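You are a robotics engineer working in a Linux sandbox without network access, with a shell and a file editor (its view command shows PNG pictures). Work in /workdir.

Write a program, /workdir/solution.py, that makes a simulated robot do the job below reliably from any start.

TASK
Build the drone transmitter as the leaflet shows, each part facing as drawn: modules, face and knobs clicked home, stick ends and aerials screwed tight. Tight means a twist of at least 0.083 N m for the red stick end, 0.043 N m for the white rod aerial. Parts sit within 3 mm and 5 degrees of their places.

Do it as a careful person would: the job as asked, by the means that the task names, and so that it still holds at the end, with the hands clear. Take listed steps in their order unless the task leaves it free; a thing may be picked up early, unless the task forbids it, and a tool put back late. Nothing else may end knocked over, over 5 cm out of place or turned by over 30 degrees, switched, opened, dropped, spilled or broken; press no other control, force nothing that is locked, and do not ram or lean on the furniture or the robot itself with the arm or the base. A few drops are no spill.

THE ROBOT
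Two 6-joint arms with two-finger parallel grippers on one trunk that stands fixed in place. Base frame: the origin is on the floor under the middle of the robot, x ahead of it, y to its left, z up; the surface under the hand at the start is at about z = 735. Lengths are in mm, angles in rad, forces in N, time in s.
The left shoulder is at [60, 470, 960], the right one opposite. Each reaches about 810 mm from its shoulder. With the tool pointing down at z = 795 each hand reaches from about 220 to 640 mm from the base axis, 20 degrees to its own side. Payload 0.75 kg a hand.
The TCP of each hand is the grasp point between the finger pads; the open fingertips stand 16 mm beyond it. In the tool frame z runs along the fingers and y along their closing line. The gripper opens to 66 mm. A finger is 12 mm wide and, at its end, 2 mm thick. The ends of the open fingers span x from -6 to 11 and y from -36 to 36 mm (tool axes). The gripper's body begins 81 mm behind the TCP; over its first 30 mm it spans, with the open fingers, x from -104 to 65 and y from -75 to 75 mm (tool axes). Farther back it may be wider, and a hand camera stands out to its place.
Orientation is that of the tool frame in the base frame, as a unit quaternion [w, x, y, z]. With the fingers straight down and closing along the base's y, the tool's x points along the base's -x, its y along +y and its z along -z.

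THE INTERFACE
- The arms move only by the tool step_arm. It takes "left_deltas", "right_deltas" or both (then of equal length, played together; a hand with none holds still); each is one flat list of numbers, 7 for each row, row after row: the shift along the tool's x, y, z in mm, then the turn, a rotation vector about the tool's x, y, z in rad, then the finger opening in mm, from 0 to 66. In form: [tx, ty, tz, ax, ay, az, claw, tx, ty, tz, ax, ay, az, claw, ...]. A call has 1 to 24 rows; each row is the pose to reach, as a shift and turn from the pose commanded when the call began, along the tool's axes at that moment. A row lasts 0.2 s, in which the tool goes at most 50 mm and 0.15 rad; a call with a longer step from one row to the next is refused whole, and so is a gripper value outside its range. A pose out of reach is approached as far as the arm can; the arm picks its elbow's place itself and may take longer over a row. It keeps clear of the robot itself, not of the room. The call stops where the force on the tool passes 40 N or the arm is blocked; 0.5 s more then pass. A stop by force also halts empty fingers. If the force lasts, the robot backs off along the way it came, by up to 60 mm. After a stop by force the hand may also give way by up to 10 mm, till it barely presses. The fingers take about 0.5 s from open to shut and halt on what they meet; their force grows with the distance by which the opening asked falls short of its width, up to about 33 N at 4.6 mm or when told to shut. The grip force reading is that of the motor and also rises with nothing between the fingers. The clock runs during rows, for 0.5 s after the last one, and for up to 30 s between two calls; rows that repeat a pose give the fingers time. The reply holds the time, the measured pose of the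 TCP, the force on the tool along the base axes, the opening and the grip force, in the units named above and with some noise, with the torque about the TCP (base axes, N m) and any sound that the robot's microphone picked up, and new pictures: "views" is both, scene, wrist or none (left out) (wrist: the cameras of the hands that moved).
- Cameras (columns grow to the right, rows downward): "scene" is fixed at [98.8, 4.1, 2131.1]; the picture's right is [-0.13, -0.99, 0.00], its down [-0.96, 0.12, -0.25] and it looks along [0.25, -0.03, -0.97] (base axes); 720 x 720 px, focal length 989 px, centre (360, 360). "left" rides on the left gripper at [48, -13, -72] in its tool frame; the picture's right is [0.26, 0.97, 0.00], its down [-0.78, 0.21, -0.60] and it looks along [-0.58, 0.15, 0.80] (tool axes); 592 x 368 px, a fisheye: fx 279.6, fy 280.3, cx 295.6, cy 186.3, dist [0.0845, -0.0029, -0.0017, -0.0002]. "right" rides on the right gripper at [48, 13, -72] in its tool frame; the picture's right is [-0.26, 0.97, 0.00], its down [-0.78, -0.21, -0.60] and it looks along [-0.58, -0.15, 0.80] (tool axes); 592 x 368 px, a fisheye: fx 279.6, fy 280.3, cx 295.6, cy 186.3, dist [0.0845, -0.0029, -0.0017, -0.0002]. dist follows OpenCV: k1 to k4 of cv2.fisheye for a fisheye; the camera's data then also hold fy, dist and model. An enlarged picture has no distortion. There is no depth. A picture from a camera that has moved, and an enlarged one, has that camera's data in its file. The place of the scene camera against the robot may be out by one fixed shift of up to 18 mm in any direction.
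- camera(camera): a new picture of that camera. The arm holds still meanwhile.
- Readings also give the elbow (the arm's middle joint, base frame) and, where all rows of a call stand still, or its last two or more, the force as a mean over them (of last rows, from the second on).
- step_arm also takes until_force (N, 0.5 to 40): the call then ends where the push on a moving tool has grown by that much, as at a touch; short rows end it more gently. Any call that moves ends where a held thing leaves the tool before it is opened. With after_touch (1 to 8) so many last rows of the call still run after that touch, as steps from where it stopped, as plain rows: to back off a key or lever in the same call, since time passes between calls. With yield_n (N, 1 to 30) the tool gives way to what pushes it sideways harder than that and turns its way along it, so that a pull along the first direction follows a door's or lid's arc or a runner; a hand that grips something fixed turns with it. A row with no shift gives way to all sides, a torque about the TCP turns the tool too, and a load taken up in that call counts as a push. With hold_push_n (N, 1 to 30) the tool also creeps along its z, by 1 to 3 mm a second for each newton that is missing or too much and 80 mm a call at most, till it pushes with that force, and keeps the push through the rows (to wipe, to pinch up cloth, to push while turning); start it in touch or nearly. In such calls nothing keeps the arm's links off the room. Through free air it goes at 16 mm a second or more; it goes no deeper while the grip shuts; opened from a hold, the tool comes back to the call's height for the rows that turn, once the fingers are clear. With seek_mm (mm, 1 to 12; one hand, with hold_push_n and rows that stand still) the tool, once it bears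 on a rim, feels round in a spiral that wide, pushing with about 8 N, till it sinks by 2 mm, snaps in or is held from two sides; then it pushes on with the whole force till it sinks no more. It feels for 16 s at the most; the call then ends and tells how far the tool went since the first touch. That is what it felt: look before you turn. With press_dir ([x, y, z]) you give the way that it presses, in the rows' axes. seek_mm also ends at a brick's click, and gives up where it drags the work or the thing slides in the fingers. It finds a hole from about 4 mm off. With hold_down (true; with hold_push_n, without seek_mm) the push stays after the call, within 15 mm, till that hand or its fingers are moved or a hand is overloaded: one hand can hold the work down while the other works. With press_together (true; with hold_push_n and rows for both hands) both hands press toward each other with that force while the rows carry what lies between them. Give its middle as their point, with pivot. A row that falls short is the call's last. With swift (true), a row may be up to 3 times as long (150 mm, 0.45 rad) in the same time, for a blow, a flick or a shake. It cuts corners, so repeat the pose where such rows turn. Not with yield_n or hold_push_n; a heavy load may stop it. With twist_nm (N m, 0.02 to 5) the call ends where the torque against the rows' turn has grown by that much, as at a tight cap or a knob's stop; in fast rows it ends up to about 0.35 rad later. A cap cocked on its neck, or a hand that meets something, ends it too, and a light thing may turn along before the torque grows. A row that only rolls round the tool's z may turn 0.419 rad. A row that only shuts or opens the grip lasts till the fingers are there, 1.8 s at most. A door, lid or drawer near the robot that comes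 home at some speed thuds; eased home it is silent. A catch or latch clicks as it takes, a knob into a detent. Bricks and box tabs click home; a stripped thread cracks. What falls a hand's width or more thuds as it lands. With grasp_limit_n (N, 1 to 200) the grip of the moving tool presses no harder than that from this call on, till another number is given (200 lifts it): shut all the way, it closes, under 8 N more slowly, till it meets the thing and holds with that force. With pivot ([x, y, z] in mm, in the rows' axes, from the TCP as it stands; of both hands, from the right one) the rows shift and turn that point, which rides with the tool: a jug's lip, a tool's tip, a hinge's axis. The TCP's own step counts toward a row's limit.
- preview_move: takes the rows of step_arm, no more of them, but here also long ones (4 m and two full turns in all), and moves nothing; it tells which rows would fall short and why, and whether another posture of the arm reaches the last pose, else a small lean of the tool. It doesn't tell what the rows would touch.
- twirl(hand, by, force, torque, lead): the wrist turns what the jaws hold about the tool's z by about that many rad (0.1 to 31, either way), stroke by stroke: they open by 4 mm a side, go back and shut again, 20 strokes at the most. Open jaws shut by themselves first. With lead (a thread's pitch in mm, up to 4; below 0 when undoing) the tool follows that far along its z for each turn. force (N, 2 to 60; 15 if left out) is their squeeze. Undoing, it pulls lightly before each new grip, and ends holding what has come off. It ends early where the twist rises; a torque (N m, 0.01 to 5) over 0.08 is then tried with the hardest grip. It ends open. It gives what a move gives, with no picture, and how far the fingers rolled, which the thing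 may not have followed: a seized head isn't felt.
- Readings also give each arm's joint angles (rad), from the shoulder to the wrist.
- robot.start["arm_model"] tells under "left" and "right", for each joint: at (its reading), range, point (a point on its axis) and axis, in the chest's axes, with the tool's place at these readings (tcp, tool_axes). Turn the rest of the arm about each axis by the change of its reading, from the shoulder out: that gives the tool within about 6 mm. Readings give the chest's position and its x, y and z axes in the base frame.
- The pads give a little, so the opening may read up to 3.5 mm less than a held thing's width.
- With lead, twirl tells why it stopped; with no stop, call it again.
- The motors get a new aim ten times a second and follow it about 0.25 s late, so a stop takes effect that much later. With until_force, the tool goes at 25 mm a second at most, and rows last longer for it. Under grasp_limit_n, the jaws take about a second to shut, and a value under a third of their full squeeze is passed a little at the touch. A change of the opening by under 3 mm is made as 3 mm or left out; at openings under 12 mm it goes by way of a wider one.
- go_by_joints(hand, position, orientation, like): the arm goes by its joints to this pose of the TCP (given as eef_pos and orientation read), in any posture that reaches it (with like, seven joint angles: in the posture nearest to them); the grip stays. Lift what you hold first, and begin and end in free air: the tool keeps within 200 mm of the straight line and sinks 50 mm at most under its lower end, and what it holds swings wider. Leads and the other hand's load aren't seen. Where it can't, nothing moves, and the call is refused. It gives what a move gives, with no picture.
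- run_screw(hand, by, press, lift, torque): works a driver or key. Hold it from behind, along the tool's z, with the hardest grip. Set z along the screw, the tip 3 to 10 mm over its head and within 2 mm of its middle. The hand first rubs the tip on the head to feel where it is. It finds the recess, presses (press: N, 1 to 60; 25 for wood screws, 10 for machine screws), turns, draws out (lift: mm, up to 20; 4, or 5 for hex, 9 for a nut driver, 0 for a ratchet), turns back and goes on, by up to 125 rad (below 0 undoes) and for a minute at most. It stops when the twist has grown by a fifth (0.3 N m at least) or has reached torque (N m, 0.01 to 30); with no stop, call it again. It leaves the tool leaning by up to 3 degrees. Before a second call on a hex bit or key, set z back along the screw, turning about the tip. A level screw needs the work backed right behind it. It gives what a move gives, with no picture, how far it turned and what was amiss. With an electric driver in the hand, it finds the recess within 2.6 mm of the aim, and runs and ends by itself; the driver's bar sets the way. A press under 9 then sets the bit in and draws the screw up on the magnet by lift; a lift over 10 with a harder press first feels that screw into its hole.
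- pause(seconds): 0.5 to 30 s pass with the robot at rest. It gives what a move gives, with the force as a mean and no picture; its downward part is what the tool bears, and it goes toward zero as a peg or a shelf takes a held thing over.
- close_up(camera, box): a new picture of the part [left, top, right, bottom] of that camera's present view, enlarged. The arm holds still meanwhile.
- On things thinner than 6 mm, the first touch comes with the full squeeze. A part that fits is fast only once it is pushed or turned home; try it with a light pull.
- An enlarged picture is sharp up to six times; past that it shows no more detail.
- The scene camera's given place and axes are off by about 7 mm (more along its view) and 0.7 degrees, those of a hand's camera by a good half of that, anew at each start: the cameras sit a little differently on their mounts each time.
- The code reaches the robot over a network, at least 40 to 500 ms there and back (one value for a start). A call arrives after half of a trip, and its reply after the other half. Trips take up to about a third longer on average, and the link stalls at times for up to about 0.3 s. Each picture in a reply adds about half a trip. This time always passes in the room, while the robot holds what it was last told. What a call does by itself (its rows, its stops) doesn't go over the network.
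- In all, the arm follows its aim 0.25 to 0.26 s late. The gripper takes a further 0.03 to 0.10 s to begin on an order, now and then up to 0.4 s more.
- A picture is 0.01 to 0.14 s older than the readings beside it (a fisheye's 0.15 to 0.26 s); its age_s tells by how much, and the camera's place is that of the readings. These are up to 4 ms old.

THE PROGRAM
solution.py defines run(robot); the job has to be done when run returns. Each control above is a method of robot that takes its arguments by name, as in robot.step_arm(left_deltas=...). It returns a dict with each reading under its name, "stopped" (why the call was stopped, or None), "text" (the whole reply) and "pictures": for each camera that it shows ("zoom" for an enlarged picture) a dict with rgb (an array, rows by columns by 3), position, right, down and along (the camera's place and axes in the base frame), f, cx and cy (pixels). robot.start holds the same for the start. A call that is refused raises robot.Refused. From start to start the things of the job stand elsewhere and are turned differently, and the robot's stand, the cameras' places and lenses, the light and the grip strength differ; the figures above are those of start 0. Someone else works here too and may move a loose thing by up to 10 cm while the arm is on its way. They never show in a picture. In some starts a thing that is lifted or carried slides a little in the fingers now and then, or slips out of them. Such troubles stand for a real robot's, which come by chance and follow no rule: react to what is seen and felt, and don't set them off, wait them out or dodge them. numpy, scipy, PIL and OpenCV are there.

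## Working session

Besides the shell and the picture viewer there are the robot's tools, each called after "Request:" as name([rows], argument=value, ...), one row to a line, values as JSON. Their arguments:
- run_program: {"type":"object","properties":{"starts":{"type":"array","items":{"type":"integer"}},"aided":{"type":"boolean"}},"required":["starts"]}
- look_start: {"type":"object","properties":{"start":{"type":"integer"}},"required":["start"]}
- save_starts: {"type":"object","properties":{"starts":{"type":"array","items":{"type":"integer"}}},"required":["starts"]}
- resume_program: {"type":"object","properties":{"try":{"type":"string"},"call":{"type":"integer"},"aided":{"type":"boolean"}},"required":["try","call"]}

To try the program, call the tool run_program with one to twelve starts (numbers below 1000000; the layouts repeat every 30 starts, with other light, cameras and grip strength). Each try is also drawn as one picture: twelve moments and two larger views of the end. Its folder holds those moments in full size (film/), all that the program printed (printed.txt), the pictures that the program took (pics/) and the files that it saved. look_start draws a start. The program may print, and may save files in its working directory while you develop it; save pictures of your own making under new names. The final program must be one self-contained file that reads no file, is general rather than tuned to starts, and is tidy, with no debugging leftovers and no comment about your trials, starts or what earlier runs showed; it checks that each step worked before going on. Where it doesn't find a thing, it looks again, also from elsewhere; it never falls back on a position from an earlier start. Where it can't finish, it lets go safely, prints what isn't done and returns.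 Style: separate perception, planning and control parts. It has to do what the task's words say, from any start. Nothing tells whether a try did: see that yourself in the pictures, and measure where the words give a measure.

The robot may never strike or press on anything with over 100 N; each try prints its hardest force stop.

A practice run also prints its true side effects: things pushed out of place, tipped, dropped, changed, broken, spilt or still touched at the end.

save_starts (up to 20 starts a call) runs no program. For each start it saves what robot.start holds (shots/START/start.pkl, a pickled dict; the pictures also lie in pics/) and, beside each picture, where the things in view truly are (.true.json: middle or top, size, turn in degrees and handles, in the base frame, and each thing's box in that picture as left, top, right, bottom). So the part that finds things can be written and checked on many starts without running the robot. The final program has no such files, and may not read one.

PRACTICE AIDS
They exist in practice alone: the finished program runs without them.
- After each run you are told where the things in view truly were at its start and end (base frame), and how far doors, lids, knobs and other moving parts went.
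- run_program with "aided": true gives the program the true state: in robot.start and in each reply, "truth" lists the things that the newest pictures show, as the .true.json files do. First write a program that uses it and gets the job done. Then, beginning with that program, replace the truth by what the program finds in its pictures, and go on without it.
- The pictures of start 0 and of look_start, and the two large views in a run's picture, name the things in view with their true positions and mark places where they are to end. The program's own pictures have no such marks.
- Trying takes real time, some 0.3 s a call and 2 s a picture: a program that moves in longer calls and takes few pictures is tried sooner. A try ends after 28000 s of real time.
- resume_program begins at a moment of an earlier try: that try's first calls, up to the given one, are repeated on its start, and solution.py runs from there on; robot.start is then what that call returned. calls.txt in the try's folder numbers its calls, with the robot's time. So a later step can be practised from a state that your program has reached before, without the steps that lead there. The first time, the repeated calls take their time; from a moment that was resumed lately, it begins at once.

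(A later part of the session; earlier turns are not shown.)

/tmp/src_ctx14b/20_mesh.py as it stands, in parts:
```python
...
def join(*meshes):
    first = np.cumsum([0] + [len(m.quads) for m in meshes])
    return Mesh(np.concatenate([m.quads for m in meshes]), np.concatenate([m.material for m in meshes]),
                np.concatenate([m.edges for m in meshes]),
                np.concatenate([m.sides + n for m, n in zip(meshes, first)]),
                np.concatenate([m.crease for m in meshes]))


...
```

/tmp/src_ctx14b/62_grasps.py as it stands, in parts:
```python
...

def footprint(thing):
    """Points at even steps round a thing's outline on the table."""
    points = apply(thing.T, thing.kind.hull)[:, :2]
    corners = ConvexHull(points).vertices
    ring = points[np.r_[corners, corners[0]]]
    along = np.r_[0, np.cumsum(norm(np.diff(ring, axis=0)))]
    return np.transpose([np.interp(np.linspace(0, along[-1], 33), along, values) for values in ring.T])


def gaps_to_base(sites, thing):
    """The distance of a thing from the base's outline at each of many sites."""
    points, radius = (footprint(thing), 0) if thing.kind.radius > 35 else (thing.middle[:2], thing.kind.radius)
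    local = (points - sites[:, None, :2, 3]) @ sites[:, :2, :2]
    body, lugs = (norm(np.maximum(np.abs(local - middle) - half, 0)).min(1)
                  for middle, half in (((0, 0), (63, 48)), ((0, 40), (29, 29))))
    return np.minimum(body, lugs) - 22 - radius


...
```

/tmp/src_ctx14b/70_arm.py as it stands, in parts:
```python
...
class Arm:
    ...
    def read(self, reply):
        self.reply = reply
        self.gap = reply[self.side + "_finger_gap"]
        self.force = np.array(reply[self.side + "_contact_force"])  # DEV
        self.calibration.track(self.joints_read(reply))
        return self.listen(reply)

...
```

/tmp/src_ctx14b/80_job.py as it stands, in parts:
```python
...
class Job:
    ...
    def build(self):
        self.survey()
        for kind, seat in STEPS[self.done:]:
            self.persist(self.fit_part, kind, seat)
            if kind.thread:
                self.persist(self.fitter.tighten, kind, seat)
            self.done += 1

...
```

Request:
run_program(starts=[38,40,41,200,112,114,31,32,33,34,36,37])

```text
start 38: the program ran to its end; ended at 19 s after 12 calls; force stops 0; side effects: none; picture: runs/055_start38/film.png
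truly, at the start (base frame, mm): grey transmitter base middle [510.0, -37.0, 749.0], turned 176.0 degrees; green transmitter board middle [585.0, 220.0, 743.0], turned 61.0 degrees; teal transmitter battery middle [319.0, 42.0, 747.0], turned -30.0 degrees; control stick unit middle [358.0, 116.0, 762.0], turned -111.0 degrees; orange toggle switch unit middle [283.0, 233.0, 761.0], turned -86.0 degrees; silver vibration motor middle [527.0, 136.0, 748.0], turned 103.0 degrees; control stick unit middle [322.0, 366.0, 762.0], turned 0.0 degrees; orange toggle switch unit middle [466.0, 335.0, 761.0], turned 168.0 degrees; silver vibration motor middle [329.0, 263.0, 748.0], turned 173.0 degrees; blue display module middle [623.0, 376.0, 744.0], turned 164.0 degrees; silver radio module middle [370.0, 179.0, 744.0], turned 32.0 degrees; cream transmitter face middle [543.0, -290.0, 751.0], turned -8.0 degrees; red stick end middle [378.0, -457.0, 741.0], turned -48.0 degrees; yellow-topped knob middle [452.0, 77.0, 742.0], turned -45.0 degrees; white rod aerial middle [307.0, -292.0, 793.0], turned -114.0 degrees; red stick end middle [381.0, -294.0, 741.0], turned -164.0 degrees
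truly, at the end (base frame, mm): grey transmitter base middle [510.0, -37.0, 749.0], turned 176.0 degrees; green transmitter board middle [585.0, 220.0, 743.0], turned 61.0 degrees; teal transmitter battery middle [319.0, 42.0, 747.0], turned -30.0 degrees; control stick unit middle [358.0, 116.0, 762.0], turned -111.0 degrees; orange toggle switch unit middle [283.0, 233.0, 761.0], turned -86.0 degrees; silver vibration motor middle [527.0, 136.0, 748.0], turned 103.0 degrees; control stick unit middle [322.0, 366.0, 762.0], turned 0.0 degrees; orange toggle switch unit middle [466.0, 335.0, 761.0], turned 168.0 degrees; silver vibration motor middle [329.0, 263.0, 748.0], turned 173.0 degrees; blue display module middle [623.0, 376.0, 744.0], turned 164.0 degrees; silver radio module middle [370.0, 179.0, 744.0], turned 32.0 degrees; cream transmitter face middle [543.0, -290.0, 751.0], turned -8.0 degrees; red stick end middle [378.0, -457.0, 741.0], turned -48.0 degrees; yellow-topped knob middle [452.0, 77.0, 742.0], turned -45.0 degrees; white rod aerial middle [307.0, -292.0, 793.0], turned -114.0 degrees; red stick end middle [381.0, -294.0, 741.0], turned -164.0 degrees
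TypeError('footprint() takes 1 positional argument but 3 were given')

start 40: the program ran to its end; ended at 16 s after 11 calls; force stops 0; side effects: none; picture: runs/055_start40/film.png
truly, at the start (base frame, mm): grey transmitter base middle [520.0, -24.0, 749.0], turned -89.0 degrees; green transmitter board middle [598.0, 137.0, 743.0], turned 113.0 degrees; teal transmitter battery middle [504.0, 375.0, 747.0], turned 120.0 degrees; control stick unit middle [648.0, -30.0, 762.0], turned 168.0 degrees; orange toggle switch unit middle [477.0, 278.0, 761.0], turned 44.0 degrees; silver vibration motor middle [293.0, 197.0, 748.0], turned 22.0 degrees; control stick unit middle [365.0, 102.0, 762.0], turned 161.0 degrees; orange toggle switch unit middle [376.0, 203.0, 761.0], turned 20.0 degrees; silver vibration motor middle [328.0, -142.0, 748.0], turned -147.0 degrees; blue display module middle [678.0, 186.0, 744.0], turned -73.0 degrees; silver radio module middle [548.0, 270.0, 744.0], turned 171.0 degrees; cream transmitter face middle [535.0, -318.0, 751.0], turned 52.0 degrees; red stick end middle [334.0, 48.0, 741.0], turned -10.0 degrees; yellow-topped knob middle [478.0, 144.0, 742.0], turned -154.0 degrees; white rod aerial middle [379.0, -329.0, 793.0], turned -117.0 degrees; red stick end middle [369.0, -236.0, 741.0], turned 118.0 degrees
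truly, at the end (base frame, mm): grey transmitter base middle [520.0, -24.0, 749.0], turned -89.0 degrees; green transmitter board middle [598.0, 137.0, 743.0], turned 113.0 degrees; teal transmitter battery middle [504.0, 375.0, 747.0], turned 120.0 degrees; control stick unit middle [648.0, -30.0, 762.0], turned 168.0 degrees; orange toggle switch unit middle [477.0, 278.0, 761.0], turned 44.0 degrees; silver vibration motor middle [293.0, 197.0, 748.0], turned 22.0 degrees; control stick unit middle [365.0, 102.0, 762.0], turned 161.0 degrees; orange toggle switch unit middle [376.0, 203.0, 761.0], turned 20.0 degrees; silver vibration motor middle [328.0, -142.0, 748.0], turned -147.0 degrees; blue display module middle [678.0, 186.0, 744.0], turned -73.0 degrees; silver radio module middle [548.0, 270.0, 744.0], turned 171.0 degrees; cream transmitter face middle [535.0, -318.0, 751.0], turned 52.0 degrees; red stick end middle [334.0, 48.0, 741.0], turned -10.0 degrees; yellow-topped knob middle [478.0, 144.0, 742.0], turned -154.0 degrees; white rod aerial middle [379.0, -329.0, 793.0], turned -117.0 degrees; red stick end middle [369.0, -236.0, 741.0], turned 118.0 degrees
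TypeError('footprint() takes 1 positional argument but 3 were given')

start 41: the program ran to its end; ended at 20 s after 12 calls; force stops 0; side effects: none; picture: runs/055_start41/film.png
truly, at the start (base frame, mm): grey transmitter base middle [581.0, -23.0, 749.0], turned 3.0 degrees; green transmitter board middle [654.0, 274.0, 743.0], turned 169.0 degrees; teal transmitter battery middle [441.0, 149.0, 747.0], turned 99.0 degrees; control stick unit middle [568.0, 109.0, 762.0], turned -9.0 degrees; orange toggle switch unit middle [305.0, 220.0, 761.0], turned 128.0 degrees; silver vibration motor middle [497.0, 316.0, 748.0], turned 104.0 degrees; control stick unit middle [362.0, 243.0, 762.0], turned 11.0 degrees; orange toggle switch unit middle [536.0, 190.0, 761.0], turned -133.0 degrees; silver vibration motor middle [452.0, 87.0, 748.0], turned -69.0 degrees; blue display module middle [485.0, 370.0, 744.0], turned 58.0 degrees; silver radio module middle [542.0, 349.0, 744.0], turned -75.0 degrees; cream transmitter face middle [377.0, -95.0, 751.0], turned 85.0 degrees; red stick end middle [385.0, 296.0, 741.0], turned 146.0 degrees; yellow-topped knob middle [341.0, -297.0, 742.0], turned 114.0 degrees; white rod aerial middle [465.0, -266.0, 793.0], turned -124.0 degrees; red stick end middle [352.0, -235.0, 741.0], turned 97.0 degrees
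truly, at the end (base frame, mm): grey transmitter base middle [581.0, -23.0, 749.0], turned 3.0 degrees; green transmitter board middle [654.0, 274.0, 743.0], turned 169.0 degrees; teal transmitter battery middle [441.0, 149.0, 747.0], turned 99.0 degrees; control stick unit middle [568.0, 109.0, 762.0], turned -9.0 degrees; orange toggle switch unit middle [305.0, 220.0, 761.0], turned 128.0 degrees; silver vibration motor middle [497.0, 316.0, 748.0], turned 104.0 degrees; control stick unit middle [362.0, 243.0, 762.0], turned 11.0 degrees; orange toggle switch unit middle [536.0, 190.0, 761.0], turned -133.0 degrees; silver vibration motor middle [452.0, 87.0, 748.0], turned -69.0 degrees; blue display module middle [485.0, 370.0, 744.0], turned 58.0 degrees; silver radio module middle [542.0, 349.0, 744.0], turned -75.0 degrees; cream transmitter face middle [377.0, -95.0, 751.0], turned 85.0 degrees; red stick end middle [385.0, 296.0, 741.0], turned 146.0 degrees; yellow-topped knob middle [341.0, -297.0, 742.0], turned 114.0 degrees; white rod aerial middle [465.0, -266.0, 793.0], turned -124.0 degrees; red stick end middle [352.0, -235.0, 741.0], turned 97.0 degrees
TypeError('footprint() takes 1 positional argument but 3 were given')

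start 200: the program ran to its end; ended at 20 s after 11 calls; force stops 0; side effects: none; picture: runs/055_start200/film.png
truly, at the start (base frame, mm): grey transmitter base middle [605.0, -37.0, 749.0], turned -101.0 degrees; green transmitter board middle [677.0, 189.0, 743.0], turned -108.0 degrees; teal transmitter battery middle [444.0, 154.0, 747.0], turned 54.0 degrees; control stick unit middle [588.0, 165.0, 762.0], turned -24.0 degrees; orange toggle switch unit middle [420.0, 241.0, 761.0], turned -150.0 degrees; silver vibration motor middle [491.0, 261.0, 748.0], turned 30.0 degrees; control stick unit middle [703.0, 320.0, 762.0], turned -41.0 degrees; orange toggle switch unit middle [482.0, 417.0, 761.0], turned -78.0 degrees; silver vibration motor middle [475.0, 349.0, 748.0], turned -18.0 degrees; blue display module middle [390.0, 38.0, 744.0], turned -173.0 degrees; silver radio module middle [580.0, 225.0, 744.0], turned 160.0 degrees; cream transmitter face middle [576.0, -323.0, 751.0], turned -76.0 degrees; red stick end middle [463.0, -117.0, 741.0], turned -165.0 degrees; yellow-topped knob middle [387.0, -349.0, 742.0], turned 87.0 degrees; white rod aerial middle [418.0, -241.0, 793.0], turned -122.0 degrees; red stick end middle [388.0, 121.0, 741.0], turned -71.0 degrees
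truly, at the end (base frame, mm): grey transmitter base middle [605.0, -37.0, 749.0], turned -101.0 degrees; green transmitter board middle [677.0, 189.0, 743.0], turned -108.0 degrees; teal transmitter battery middle [444.0, 154.0, 747.0], turned 54.0 degrees; control stick unit middle [588.0, 165.0, 762.0], turned -24.0 degrees; orange toggle switch unit middle [420.0, 241.0, 761.0], turned -150.0 degrees; silver vibration motor middle [491.0, 261.0, 748.0], turned 30.0 degrees; control stick unit middle [703.0, 320.0, 762.0], turned -41.0 degrees; orange toggle switch unit middle [482.0, 417.0, 761.0], turned -78.0 degrees; silver vibration motor middle [475.0, 349.0, 748.0], turned -18.0 degrees; blue display module middle [390.0, 38.0, 744.0], turned -173.0 degrees; silver radio module middle [580.0, 225.0, 744.0], turned 160.0 degrees; cream transmitter face middle [576.0, -323.0, 751.0], turned -76.0 degrees; red stick end middle [463.0, -117.0, 741.0], turned -165.0 degrees; yellow-topped knob middle [387.0, -349.0, 742.0], turned 87.0 degrees; white rod aerial middle [418.0, -241.0, 793.0], turned -122.0 degrees; red stick end middle [388.0, 121.0, 741.0], turned -71.0 degrees
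TypeError('footprint() takes 1 positional argument but 3 were given')

start 112: the program ran to its end; ended at 16 s after 11 calls; force stops 0; side effects: none; picture: runs/055_start112/film.png
truly, at the start (base frame, mm): grey transmitter base middle [527.0, 60.0, 749.0], turned 0.0 degrees; green transmitter board middle [708.0, 183.0, 743.0], turned -162.0 degrees; teal transmitter battery middle [377.0, -77.0, 747.0], turned 14.0 degrees; control stick unit middle [429.0, 256.0, 762.0], turned -81.0 degrees; orange toggle switch unit middle [583.0, 217.0, 761.0], turned 37.0 degrees; silver vibration motor middle [648.0, 155.0, 748.0], turned 138.0 degrees; control stick unit middle [471.0, 384.0, 762.0], turned -36.0 degrees; orange toggle switch unit middle [644.0, 307.0, 761.0], turned 162.0 degrees; silver vibration motor middle [497.0, 266.0, 748.0], turned 130.0 degrees; blue display module middle [628.0, 352.0, 744.0], turned -166.0 degrees; silver radio module middle [508.0, 193.0, 744.0], turned -126.0 degrees; cream transmitter face middle [650.0, -188.0, 751.0], turned -177.0 degrees; red stick end middle [512.0, -299.0, 741.0], turned 19.0 degrees; yellow-topped knob middle [438.0, -455.0, 742.0], turned -32.0 degrees; white rod aerial middle [450.0, -356.0, 793.0], turned -89.0 degrees; red stick end middle [432.0, -260.0, 741.0], turned 162.0 degrees
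truly, at the end (base frame, mm): grey transmitter base middle [527.0, 60.0, 749.0], turned 0.0 degrees; green transmitter board middle [708.0, 183.0, 743.0], turned -162.0 degrees; teal transmitter battery middle [377.0, -77.0, 747.0], turned 14.0 degrees; control stick unit middle [429.0, 256.0, 762.0], turned -81.0 degrees; orange toggle switch unit middle [583.0, 217.0, 761.0], turned 37.0 degrees; silver vibration motor middle [648.0, 155.0, 748.0], turned 138.0 degrees; control stick unit middle [471.0, 384.0, 762.0], turned -36.0 degrees; orange toggle switch unit middle [644.0, 307.0, 761.0], turned 162.0 degrees; silver vibration motor middle [497.0, 266.0, 748.0], turned 130.0 degrees; blue display module middle [628.0, 352.0, 744.0], turned -166.0 degrees; silver radio module middle [508.0, 193.0, 744.0], turned -126.0 degrees; cream transmitter face middle [650.0, -188.0, 751.0], turned -177.0 degrees; red stick end middle [512.0, -299.0, 741.0], turned 19.0 degrees; yellow-topped knob middle [438.0, -455.0, 742.0], turned -32.0 degrees; white rod aerial middle [450.0, -356.0, 793.0], turned -89.0 degrees; red stick end middle [432.0, -260.0, 741.0], turned 162.0 degrees
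TypeError('footprint() takes 1 positional argument but 3 were given')

start 114: the program ran to its end; ended at 17 s after 11 calls; force stops 0; side effects: none; picture: runs/055_start114/film.png
truly, at the start (base frame, mm): grey transmitter base middle [514.0, 157.0, 749.0], turned -89.0 degrees; green transmitter board middle [673.0, 500.0, 743.0], turned 140.0 degrees; teal transmitter battery middle [435.0, 473.0, 747.0], turned -102.0 degrees; control stick unit middle [370.0, 588.0, 762.0], turned -178.0 degrees; orange toggle switch unit middle [533.0, 275.0, 761.0], turned -128.0 degrees; silver vibration motor middle [310.0, 395.0, 748.0], turned 94.0 degrees; control stick unit middle [529.0, 430.0, 762.0], turned -160.0 degrees; orange toggle switch unit middle [632.0, 240.0, 761.0], turned 105.0 degrees; silver vibration motor middle [632.0, 166.0, 748.0], turned 129.0 degrees; blue display module middle [376.0, 357.0, 744.0], turned 163.0 degrees; silver radio module middle [511.0, 510.0, 744.0], turned -173.0 degrees; cream transmitter face middle [603.0, -71.0, 751.0], turned 118.0 degrees; red stick end middle [464.0, -172.0, 741.0], turned 167.0 degrees; yellow-topped knob middle [381.0, -20.0, 742.0], turned 83.0 degrees; white rod aerial middle [306.0, -98.0, 793.0], turned -81.0 degrees; red stick end middle [368.0, 184.0, 741.0], turned -167.0 degrees
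truly, at the end (base frame, mm): grey transmitter base middle [514.0, 157.0, 749.0], turned -89.0 degrees; green transmitter board middle [673.0, 500.0, 743.0], turned 140.0 degrees; teal transmitter battery middle [435.0, 473.0, 747.0], turned -102.0 degrees; control stick unit middle [370.0, 588.0, 762.0], turned -178.0 degrees; orange toggle switch unit middle [533.0, 275.0, 761.0], turned -128.0 degrees; silver vibration motor middle [310.0, 395.0, 748.0], turned 94.0 degrees; control stick unit middle [529.0, 430.0, 762.0], turned -160.0 degrees; orange toggle switch unit middle [632.0, 240.0, 761.0], turned 105.0 degrees; silver vibration motor middle [632.0, 166.0, 748.0], turned 129.0 degrees; blue display module middle [376.0, 357.0, 744.0], turned 163.0 degrees; silver radio module middle [511.0, 510.0, 744.0], turned -173.0 degrees; cream transmitter face middle [603.0, -71.0, 751.0], turned 118.0 degrees; red stick end middle [464.0, -172.0, 741.0], turned 167.0 degrees; yellow-topped knob middle [381.0, -20.0, 742.0], turned 83.0 degrees; white rod aerial middle [306.0, -98.0, 793.0], turned -81.0 degrees; red stick end middle [368.0, 184.0, 741.0], turned -167.0 degrees
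TypeError('footprint() takes 1 positional argument but 3 were given')

start 31: the program ran to its end; ended at 18 s after 11 calls; force stops 0; side effects: none; picture: runs/055_start31/film.png
truly, at the start (base frame, mm): grey transmitter base middle [513.0, -116.0, 749.0], turned 38.0 degrees; green transmitter board middle [543.0, 370.0, 743.0], turned -74.0 degrees; teal transmitter battery middle [365.0, 193.0, 747.0], turned -105.0 degrees; control stick unit middle [510.0, 98.0, 762.0], turned -161.0 degrees; orange toggle switch unit middle [323.0, 54.0, 761.0], turned -162.0 degrees; silver vibration motor middle [423.0, 354.0, 748.0], turned -155.0 degrees; control stick unit middle [614.0, 57.0, 762.0], turned -167.0 degrees; orange toggle switch unit middle [328.0, -86.0, 761.0], turned 97.0 degrees; silver vibration motor middle [450.0, 46.0, 748.0], turned 32.0 degrees; blue display module middle [642.0, 240.0, 744.0], turned 129.0 degrees; silver radio module middle [345.0, 4.0, 744.0], turned -174.0 degrees; cream transmitter face middle [532.0, -380.0, 751.0], turned 103.0 degrees; red stick end middle [371.0, 40.0, 741.0], turned -25.0 degrees; yellow-topped knob middle [394.0, -301.0, 742.0], turned -176.0 degrees; white rod aerial middle [379.0, -373.0, 793.0], turned -121.0 degrees; red stick end middle [304.0, -171.0, 741.0], turned 172.0 degrees
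truly, at the end (base frame, mm): grey transmitter base middle [513.0, -116.0, 749.0], turned 38.0 degrees; green transmitter board middle [543.0, 370.0, 743.0], turned -74.0 degrees; teal transmitter battery middle [365.0, 193.0, 747.0], turned -105.0 degrees; control stick unit middle [510.0, 98.0, 762.0], turned -161.0 degrees; orange toggle switch unit middle [323.0, 54.0, 761.0], turned -162.0 degrees; silver vibration motor middle [423.0, 354.0, 748.0], turned -155.0 degrees; control stick unit middle [614.0, 57.0, 762.0], turned -167.0 degrees; orange toggle switch unit middle [328.0, -86.0, 761.0], turned 97.0 degrees; silver vibration motor middle [450.0, 46.0, 748.0], turned 32.0 degrees; blue display module middle [642.0, 240.0, 744.0], turned 129.0 degrees; silver radio module middle [345.0, 4.0, 744.0], turned -174.0 degrees; cream transmitter face middle [532.0, -380.0, 751.0], turned 103.0 degrees; red stick end middle [371.0, 40.0, 741.0], turned -25.0 degrees; yellow-topped knob middle [394.0, -301.0, 742.0], turned -176.0 degrees; white rod aerial middle [379.0, -373.0, 793.0], turned -121.0 degrees; red stick end middle [304.0, -171.0, 741.0], turned 172.0 degrees
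TypeError('footprint() takes 1 positional argument but 3 were given')

start 32: the program ran to its end; ended at 19 s after 11 calls; force stops 0; side effects: none; picture: runs/055_start32/film.png
truly, at the start (base frame, mm): grey transmitter base middle [568.0, 11.0, 749.0], turned -164.0 degrees; green transmitter board middle [373.0, 8.0, 743.0], turned 26.0 degrees; teal transmitter battery middle [387.0, 337.0, 747.0], turned 101.0 degrees; control stick unit middle [673.0, 218.0, 762.0], turned 141.0 degrees; orange toggle switch unit middle [538.0, 261.0, 761.0], turned 128.0 degrees; silver vibration motor middle [365.0, -73.0, 748.0], turned -4.0 degrees; control stick unit middle [527.0, 412.0, 762.0], turned 71.0 degrees; orange toggle switch unit middle [280.0, 146.0, 761.0], turned 9.0 degrees; silver vibration motor middle [477.0, 137.0, 748.0], turned 170.0 degrees; blue display module middle [359.0, 257.0, 744.0], turned 145.0 degrees; silver radio module middle [304.0, 375.0, 744.0], turned -33.0 degrees; cream transmitter face middle [604.0, -230.0, 751.0], turned 6.0 degrees; red stick end middle [380.0, -152.0, 741.0], turned 170.0 degrees; yellow-topped knob middle [319.0, -78.0, 742.0], turned 107.0 degrees; white rod aerial middle [445.0, -321.0, 793.0], turned -95.0 degrees; red stick end middle [436.0, -74.0, 741.0], turned -106.0 degrees
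truly, at the end (base frame, mm): grey transmitter base middle [568.0, 11.0, 749.0], turned -164.0 degrees; green transmitter board middle [373.0, 8.0, 743.0], turned 26.0 degrees; teal transmitter battery middle [387.0, 337.0, 747.0], turned 101.0 degrees; control stick unit middle [673.0, 218.0, 762.0], turned 141.0 degrees; orange toggle switch unit middle [538.0, 261.0, 761.0], turned 128.0 degrees; silver vibration motor middle [365.0, -73.0, 748.0], turned -4.0 degrees; control stick unit middle [527.0, 412.0, 762.0], turned 71.0 degrees; orange toggle switch unit middle [280.0, 146.0, 761.0], turned 9.0 degrees; silver vibration motor middle [477.0, 137.0, 748.0], turned 170.0 degrees; blue display module middle [359.0, 257.0, 744.0], turned 145.0 degrees; silver radio module middle [304.0, 375.0, 744.0], turned -33.0 degrees; cream transmitter face middle [604.0, -230.0, 751.0], turned 6.0 degrees; red stick end middle [380.0, -152.0, 741.0], turned 170.0 degrees; yellow-topped knob middle [319.0, -78.0, 742.0], turned 107.0 degrees; white rod aerial middle [445.0, -321.0, 793.0], turned -95.0 degrees; red stick end middle [436.0, -74.0, 741.0], turned -106.0 degrees
TypeError('footprint() takes 1 positional argument but 3 were given')

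start 33: the program ran to its end; ended at 20 s after 11 calls; force stops 0; side effects: none; picture: runs/055_start33/film.png
truly, at the start (base frame, mm): grey transmitter base middle [544.0, 152.0, 749.0], turned 70.0 degrees; green transmitter board middle [357.0, 453.0, 743.0], turned 170.0 degrees; teal transmitter battery middle [294.0, 117.0, 747.0], turned -148.0 degrees; control stick unit middle [596.0, 383.0, 762.0], turned 80.0 degrees; orange toggle switch unit middle [302.0, 302.0, 761.0], turned 163.0 degrees; silver vibration motor middle [278.0, 217.0, 748.0], turned -164.0 degrees; control stick unit middle [384.0, 253.0, 762.0], turned 101.0 degrees; orange toggle switch unit middle [322.0, 538.0, 761.0], turned -23.0 degrees; silver vibration motor middle [368.0, 65.0, 748.0], turned 59.0 degrees; silver radio module middle [407.0, 49.0, 744.0], turned 99.0 degrees; cream transmitter face middle [505.0, -94.0, 751.0], turned 79.0 degrees; red stick end middle [280.0, -222.0, 741.0], turned 169.0 degrees; yellow-topped knob middle [306.0, -36.0, 742.0], turned -169.0 degrees; white rod aerial middle [426.0, -257.0, 793.0], turned -99.0 degrees; red stick end middle [344.0, -125.0, 741.0], turned 108.0 degrees; yellow-topped knob middle [381.0, -191.0, 742.0], turned 0.0 degrees
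truly, at the end (base frame, mm): grey transmitter base middle [544.0, 152.0, 749.0], turned 70.0 degrees; green transmitter board middle [357.0, 453.0, 743.0], turned 170.0 degrees; teal transmitter battery middle [294.0, 117.0, 747.0], turned -148.0 degrees; control stick unit middle [596.0, 383.0, 762.0], turned 80.0 degrees; orange toggle switch unit middle [302.0, 302.0, 761.0], turned 163.0 degrees; silver vibration motor middle [278.0, 217.0, 748.0], turned -164.0 degrees; control stick unit middle [384.0, 253.0, 762.0], turned 101.0 degrees; orange toggle switch unit middle [322.0, 538.0, 761.0], turned -23.0 degrees; silver vibration motor middle [368.0, 65.0, 748.0], turned 59.0 degrees; silver radio module middle [407.0, 49.0, 744.0], turned 99.0 degrees; cream transmitter face middle [505.0, -94.0, 751.0], turned 79.0 degrees; red stick end middle [280.0, -222.0, 741.0], turned 169.0 degrees; yellow-topped knob middle [306.0, -36.0, 742.0], turned -169.0 degrees; white rod aerial middle [426.0, -257.0, 793.0], turned -99.0 degrees; red stick end middle [344.0, -125.0, 741.0], turned 108.0 degrees; yellow-topped knob middle [381.0, -191.0, 742.0], turned 0.0 degrees
TypeError('footprint() takes 1 positional argument but 3 were given')

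start 34: the program ran to its end; ended at 20 s after 11 calls; force stops 0; side effects: none; picture: runs/055_start34/film.png
truly, at the start (base frame, mm): grey transmitter base middle [521.0, -138.0, 749.0], turned -88.0 degrees; green transmitter board middle [481.0, 14.0, 743.0], turned -88.0 degrees; teal transmitter battery middle [385.0, 137.0, 747.0], turned -104.0 degrees; control stick unit middle [390.0, -20.0, 762.0], turned 12.0 degrees; orange toggle switch unit middle [504.0, 206.0, 761.0], turned -60.0 degrees; silver vibration motor middle [620.0, 44.0, 748.0], turned 115.0 degrees; control stick unit middle [305.0, 139.0, 762.0], turned -28.0 degrees; orange toggle switch unit middle [318.0, -54.0, 761.0], turned -77.0 degrees; silver vibration motor middle [372.0, -112.0, 748.0], turned -168.0 degrees; blue display module middle [326.0, 245.0, 744.0], turned -122.0 degrees; silver radio module middle [573.0, 59.0, 744.0], turned -56.0 degrees; cream transmitter face middle [492.0, -362.0, 751.0], turned -111.0 degrees; red stick end middle [447.0, 102.0, 741.0], turned -55.0 degrees; yellow-topped knob middle [244.0, -35.0, 742.0], turned -152.0 degrees; white rod aerial middle [299.0, -393.0, 793.0], turned -113.0 degrees; red stick end middle [371.0, -533.0, 741.0], turned -37.0 degrees
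truly, at the end (base frame, mm): grey transmitter base middle [521.0, -138.0, 749.0], turned -88.0 degrees; green transmitter board middle [481.0, 14.0, 743.0], turned -88.0 degrees; teal transmitter battery middle [385.0, 137.0, 747.0], turned -104.0 degrees; control stick unit middle [390.0, -20.0, 762.0], turned 12.0 degrees; orange toggle switch unit middle [504.0, 206.0, 761.0], turned -60.0 degrees; silver vibration motor middle [620.0, 44.0, 748.0], turned 115.0 degrees; control stick unit middle [305.0, 139.0, 762.0], turned -28.0 degrees; orange toggle switch unit middle [318.0, -54.0, 761.0], turned -77.0 degrees; silver vibration motor middle [372.0, -112.0, 748.0], turned -168.0 degrees; blue display module middle [326.0, 245.0, 744.0], turned -122.0 degrees; silver radio module middle [573.0, 59.0, 744.0], turned -56.0 degrees; cream transmitter face middle [492.0, -362.0, 751.0], turned -111.0 degrees; red stick end middle [447.0, 102.0, 741.0], turned -55.0 degrees; yellow-topped knob middle [244.0, -35.0, 742.0], turned -152.0 degrees; white rod aerial middle [299.0, -393.0, 793.0], turned -113.0 degrees; red stick end middle [371.0, -533.0, 741.0], turned -37.0 degrees
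TypeError('footprint() takes 1 positional argument but 3 were given')

start 36: the program ran to its end; ended at 20 s after 11 calls; force stops 0; side effects: none; picture: runs/055_start36/film.png
truly, at the start (base frame, mm): grey transmitter base middle [472.0, -120.0, 749.0], turned 80.0 degrees; green transmitter board middle [502.0, 53.0, 743.0], turned 91.0 degrees; teal transmitter battery middle [331.0, -90.0, 747.0], turned -139.0 degrees; control stick unit middle [600.0, 277.0, 762.0], turned 43.0 degrees; orange toggle switch unit middle [452.0, 347.0, 761.0], turned 21.0 degrees; silver vibration motor middle [285.0, 46.0, 748.0], turned 14.0 degrees; control stick unit middle [335.0, -14.0, 762.0], turned 175.0 degrees; orange toggle switch unit middle [565.0, 4.0, 761.0], turned 101.0 degrees; silver vibration motor middle [581.0, 82.0, 748.0], turned -115.0 degrees; blue display module middle [456.0, 149.0, 744.0], turned 54.0 degrees; silver radio module middle [399.0, 240.0, 744.0], turned 146.0 degrees; cream transmitter face middle [551.0, -457.0, 751.0], turned 95.0 degrees; red stick end middle [437.0, 70.0, 741.0], turned -124.0 degrees; yellow-topped knob middle [642.0, -106.0, 742.0], turned 68.0 degrees; white rod aerial middle [373.0, -333.0, 793.0], turned -125.0 degrees; red stick end middle [338.0, 41.0, 741.0], turned -78.0 degrees
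truly, at the end (base frame, mm): grey transmitter base middle [472.0, -120.0, 749.0], turned 80.0 degrees; green transmitter board middle [502.0, 53.0, 743.0], turned 91.0 degrees; teal transmitter battery middle [331.0, -90.0, 747.0], turned -139.0 degrees; control stick unit middle [600.0, 277.0, 762.0], turned 43.0 degrees; orange toggle switch unit middle [452.0, 347.0, 761.0], turned 21.0 degrees; silver vibration motor middle [285.0, 46.0, 748.0], turned 14.0 degrees; control stick unit middle [335.0, -14.0, 762.0], turned 175.0 degrees; orange toggle switch unit middle [565.0, 4.0, 761.0], turned 101.0 degrees; silver vibration motor middle [581.0, 82.0, 748.0], turned -115.0 degrees; blue display module middle [456.0, 149.0, 744.0], turned 54.0 degrees; silver radio module middle [399.0, 240.0, 744.0], turned 146.0 degrees; cream transmitter face middle [551.0, -457.0, 751.0], turned 95.0 degrees; red stick end middle [437.0, 70.0, 741.0], turned -124.0 degrees; yellow-topped knob middle [642.0, -106.0, 742.0], turned 68.0 degrees; white rod aerial middle [373.0, -333.0, 793.0], turned -125.0 degrees; red stick end middle [338.0, 41.0, 741.0], turned -78.0 degrees
TypeError('footprint() takes 1 positional argument but 3 were given')

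start 37: the program ran to its end; ended at 19 s after 11 calls; force stops 0; side effects: none; picture: runs/055_start37/film.png
truly, at the start (base frame, mm): grey transmitter base middle [481.0, -85.0, 749.0], turned -92.0 degrees; green transmitter board middle [588.0, 353.0, 743.0], turned 62.0 degrees; teal transmitter battery middle [332.0, 18.0, 747.0], turned 143.0 degrees; control stick unit middle [448.0, 146.0, 762.0], turned -126.0 degrees; orange toggle switch unit middle [581.0, 258.0, 761.0], turned 10.0 degrees; silver vibration motor middle [335.0, -161.0, 748.0], turned -31.0 degrees; control stick unit middle [548.0, 54.0, 762.0], turned -57.0 degrees; orange toggle switch unit middle [281.0, 115.0, 761.0], turned 120.0 degrees; silver vibration motor middle [505.0, 223.0, 748.0], turned 142.0 degrees; blue display module middle [329.0, 274.0, 744.0], turned -65.0 degrees; silver radio module middle [532.0, 122.0, 744.0], turned 42.0 degrees; cream transmitter face middle [522.0, -315.0, 751.0], turned -82.0 degrees; red stick end middle [370.0, 159.0, 741.0], turned 120.0 degrees; yellow-topped knob middle [291.0, -391.0, 742.0], turned 154.0 degrees; white rod aerial middle [374.0, -239.0, 793.0], turned -97.0 degrees; red stick end middle [407.0, -350.0, 741.0], turned 79.0 degrees
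truly, at the end (base frame, mm): grey transmitter base middle [481.0, -85.0, 749.0], turned -92.0 degrees; green transmitter board middle [588.0, 353.0, 743.0], turned 62.0 degrees; teal transmitter battery middle [332.0, 18.0, 747.0], turned 143.0 degrees; control stick unit middle [448.0, 146.0, 762.0], turned -126.0 degrees; orange toggle switch unit middle [581.0, 258.0, 761.0], turned 10.0 degrees; silver vibration motor middle [335.0, -161.0, 748.0], turned -31.0 degrees; control stick unit middle [548.0, 54.0, 762.0], turned -57.0 degrees; orange toggle switch unit middle [281.0, 115.0, 761.0], turned 120.0 degrees; silver vibration motor middle [505.0, 223.0, 748.0], turned 142.0 degrees; blue display module middle [329.0, 274.0, 744.0], turned -65.0 degrees; silver radio module middle [532.0, 122.0, 744.0], turned 42.0 degrees; cream transmitter face middle [522.0, -315.0, 751.0], turned -82.0 degrees; red stick end middle [370.0, 159.0, 741.0], turned 120.0 degrees; yellow-topped knob middle [291.0, -391.0, 742.0], turned 154.0 degrees; white rod aerial middle [374.0, -239.0, 793.0], turned -97.0 degrees; red stick end middle [407.0, -350.0, 741.0], turned 79.0 degrees
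TypeError('footprint() takes 1 positional argument but 3 were given')
```

```bash
cd /workdir; grep -n "footprint\|outer_ring" src/*.py | cut -c1-140; sed -i 's/def footprint(thing):/def outer_ring(thing):/; s/(footprint(thing), 0)/(outer_ring(thing), 0)/' src/62_grasps.py; cat >> dev/build.py <<'E'

import ast as _ast, collections as _c
_tree=_ast.parse(''.join(open(_f).read() for _f in sorted(__import__('glob').glob('/workdir/src/*.py'))))
def _names(body):
    for n in body:
        if isinstance(n,(_ast.FunctionDef,_ast.ClassDef)): yield n.name
        elif isinstance(n,_ast.Assign): yield from (x.id for t in n.targets for x in _ast.walk(t) if isinstance(x,_ast.Name) and isinstance(x.ctx,_ast.Store))
for _b in [_tree]+[n for n in _tree.body if isinstance(n,_ast.ClassDef)]:
    _d=[k for k,v in _c.Counter(_names(_b.body)).items() if v>1]
    assert not _d, ('DUPLICATE NAMES',_d)
E
python3 dev/build.py; grep -n "nooks\|hemmed_in\|plan_room" src/*.py | cut -c1-150; cp src/*.py /tmp/src_ctx14b/
```

```text
src/47_identify.py:6:def footprint(view, kind, T):
src/47_identify.py:41:            if 0.12 < blob.area / footprint(view, kind, kind.resting(middle, rest)) < 4:
src/62_grasps.py:251:def footprint(thing):
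src/62_grasps.py:262:    points, radius = (footprint(thing), 0) if thing.kind.radius > 35 else (thing.middle[:2], thing.kind.radius)
2912 lines {}
src/45_scene.py:80:        self.nooks = []  # places from which no hand could take a part
src/45_scene.py:119:    def hemmed_in(self, thing):
src/45_scene.py:120:        return thing.on_table and any(norm(thing.middle - nook) < 15 for nook in self.nooks)
src/62_grasps.py:203:def plan_room(arms, fitter, thing, scene, keep_free=(), seat=None, worth=np.inf):
src/62_grasps.py:219:    return plan_room(arms, fitter, thing, scene, seat=seat, worth=move.cost - 6 if move else np.inf) or move
src/62_grasps.py:295:        costs += np.maximum(150 - gaps[-1], 0) / 3 * scene.hemmed_in(thing)
src/62_grasps.py:326:        move = plan_step_nearer(arms, fitter, largest, scene, track) or plan_room(arms, fitter, largest, scene, track)
src/80_job.py:134:            scene.nooks.append(things[0].middle)
```

Request:
run_program(starts=[200])

```text
start 200: the program ran to its end; ended at 3372 s after 2085 calls; force stops 0; side effects: none; picture: runs/056_start200/film.png
truly, at the start (base frame, mm): grey transmitter base middle [605.0, -37.0, 749.0], turned -101.0 degrees; green transmitter board middle [677.0, 189.0, 743.0], turned -108.0 degrees; teal transmitter battery middle [444.0, 154.0, 747.0], turned 54.0 degrees; control stick unit middle [588.0, 165.0, 762.0], turned -24.0 degrees; orange toggle switch unit middle [420.0, 241.0, 761.0], turned -150.0 degrees; silver vibration motor middle [491.0, 261.0, 748.0], turned 30.0 degrees; control stick unit middle [703.0, 320.0, 762.0], turned -41.0 degrees; orange toggle switch unit middle [482.0, 417.0, 761.0], turned -78.0 degrees; silver vibration motor middle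 [475.0, 349.0, 748.0], turned -18.0 degrees; blue display module middle [390.0, 38.0, 744.0], turned -173.0 degrees; silver radio module middle [580.0, 225.0, 744.0], turned 160.0 degrees; cream transmitter face middle [576.0, -323.0, 751.0], turned -76.0 degrees; red stick end middle [463.0, -117.0, 741.0], turned -165.0 degrees; yellow-topped knob middle [387.0, -349.0, 742.0], turned 87.0 degrees; white rod aerial middle [418.0, -241.0, 793.0], turned -122.0 degrees; red stick end middle [388.0, 121.0, 741.0], turned -71.0 degrees
truly, at the end (base frame, mm): grey transmitter base middle [506.0, -367.0, 749.0], turned -121.0 degrees; green transmitter board middle [509.0, -368.0, 749.0], turned -121.0 degrees; teal transmitter battery middle [457.0, -337.0, 753.0], turned -121.0 degrees; control stick unit middle [531.0, -321.0, 768.0], turned 58.0 degrees; orange toggle switch unit middle [570.0, -340.0, 767.0], turned 59.0 degrees; silver vibration motor middle [489.0, -291.0, 754.0], turned 104.0 degrees; control stick unit middle [477.0, -410.0, 768.0], turned -122.0 degrees; orange toggle switch unit middle [512.0, -436.0, 767.0], turned -121.0 degrees; silver vibration motor middle [432.0, -387.0, 754.0], turned -63.0 degrees; blue display module middle [494.0, -359.0, 760.0], turned -121.0 degrees; silver radio module middle [526.0, -378.0, 759.0], turned 59.0 degrees; cream transmitter face middle [497.0, -361.0, 772.0], turned -121.0 degrees; red stick end middle [477.0, -410.0, 795.0], turned -131.0 degrees; yellow-topped knob middle [556.0, -365.0, 782.0], turned -155.0 degrees; white rod aerial middle [546.0, -437.0, 803.0], turned -152.0 degrees; red stick end middle [531.0, -321.0, 795.0], turned 78.0 degrees
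built
```

```bash
cd /workdir; python3 dev/sum.py 056 | cut -c1-300; W=150 dev/lg 056_start200 0 | grep -E "take|leave|drag|site|SETB" | cut -c1-100 | head -22;  W=150 dev/lg 056_start200 0 | grep -E -A1 "take \w+ face" | cut -c1-100 | tail -2; cat /tmp/f14a.txt /tmp/f14b.txt | wc -l; cat /tmp/f14a.txt /tmp/f14b.txt | grep -v " ok " | cut -c1-200 | head; cat /tmp/f14a.txt /tmp/f14b.txt | grep -c aerial; pgrep -f fuzz.py | wc -l
```

```text
056_start200 (19) 987:stick unit slipped; 1179:face slipped; 1328:insp face s0.72 [3.4 2.4 4.3|1.5 2.0 0.2]; 1335:insp face s0.69 [3.7 2.4 4.5|1.4 2.5 0.0]; 1335:face does not sit in its place; 1415:WIGGLE; END 2085 calls, t 3372 cpu 87
73 site right [510.0 -360.0] cost 17.4 ['face']
73 take left battery [449.9 154.0 746.5] lean 20 cost 0.6
90 leave battery [382.5 -37.5 735.0] 1.00
110 site right [510.0 -360.0] cost 17.4 ['face']
110 take left stick end [393.1 121.1 741.2] lean 20 cost 2.0
129 leave stick end [438.0 -49.7 741.1] 0.00
154 site right [510.0 -360.0] cost 17.4 ['face']
156 take right display module [395.4 37.8 743.0] lean 20 cost 1.2
170 leave display module [422.5 -517.5 735.0] 1.00
192 site right [510.0 -360.0] cost 17.3 ['face']
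192 take right face [581.2 -323.5 751.2] lean 30 cost 2.3
205 leave face [442.5 102.5 735.0] 1.00
240 take right base [610.2 -36.9 748.4] lean 30 cost 5.1
254 drag [599.8 -35.4 734.5] [510.0 -360.0 735.0]
266 take right battery [382.8 -37.6 745.6] lean 0 cost 1.5
313 take right stick end [446.5 -58.9 740.2] lean 40 cost 1.8
332 leave stick end [362.5 -197.5 735.0] 1.00
359 take left board [682.2 188.7 742.3] lean 30 cost 6.2
378 leave board [462.5 -37.5 735.0] 1.00
406 take right board [470.4 -40.3 742.3] lean 10 cost 1.8
456 take left radio module [584.0 224.3 744.3] lean 10 cost 0.3
471 leave radio module [382.5 -37.5 735.0] 1.00
1338 take right face [518.7 -357.1 776.1] lean 3 cost 0.0
1355 insert face [0.0 0.0 20.0]
258
354 STUCK one step takes too many moves (toggle switch) moves 39 maxd 589 Bl90@0 Bl78@0 board/l15 motor/l10 motor/l11 toggle /l16 36s
357 STUCK one step takes too many moves (aerial) moves 44 maxd 588 Br29@0 board/l24 fit board 6 display/l10 stick u/l10 stick u/l11 aerial/r8 aerial/r8 aerial/r8 aerial/r8 aerial/r8 aerial/r8 aerial/r
8
1
```

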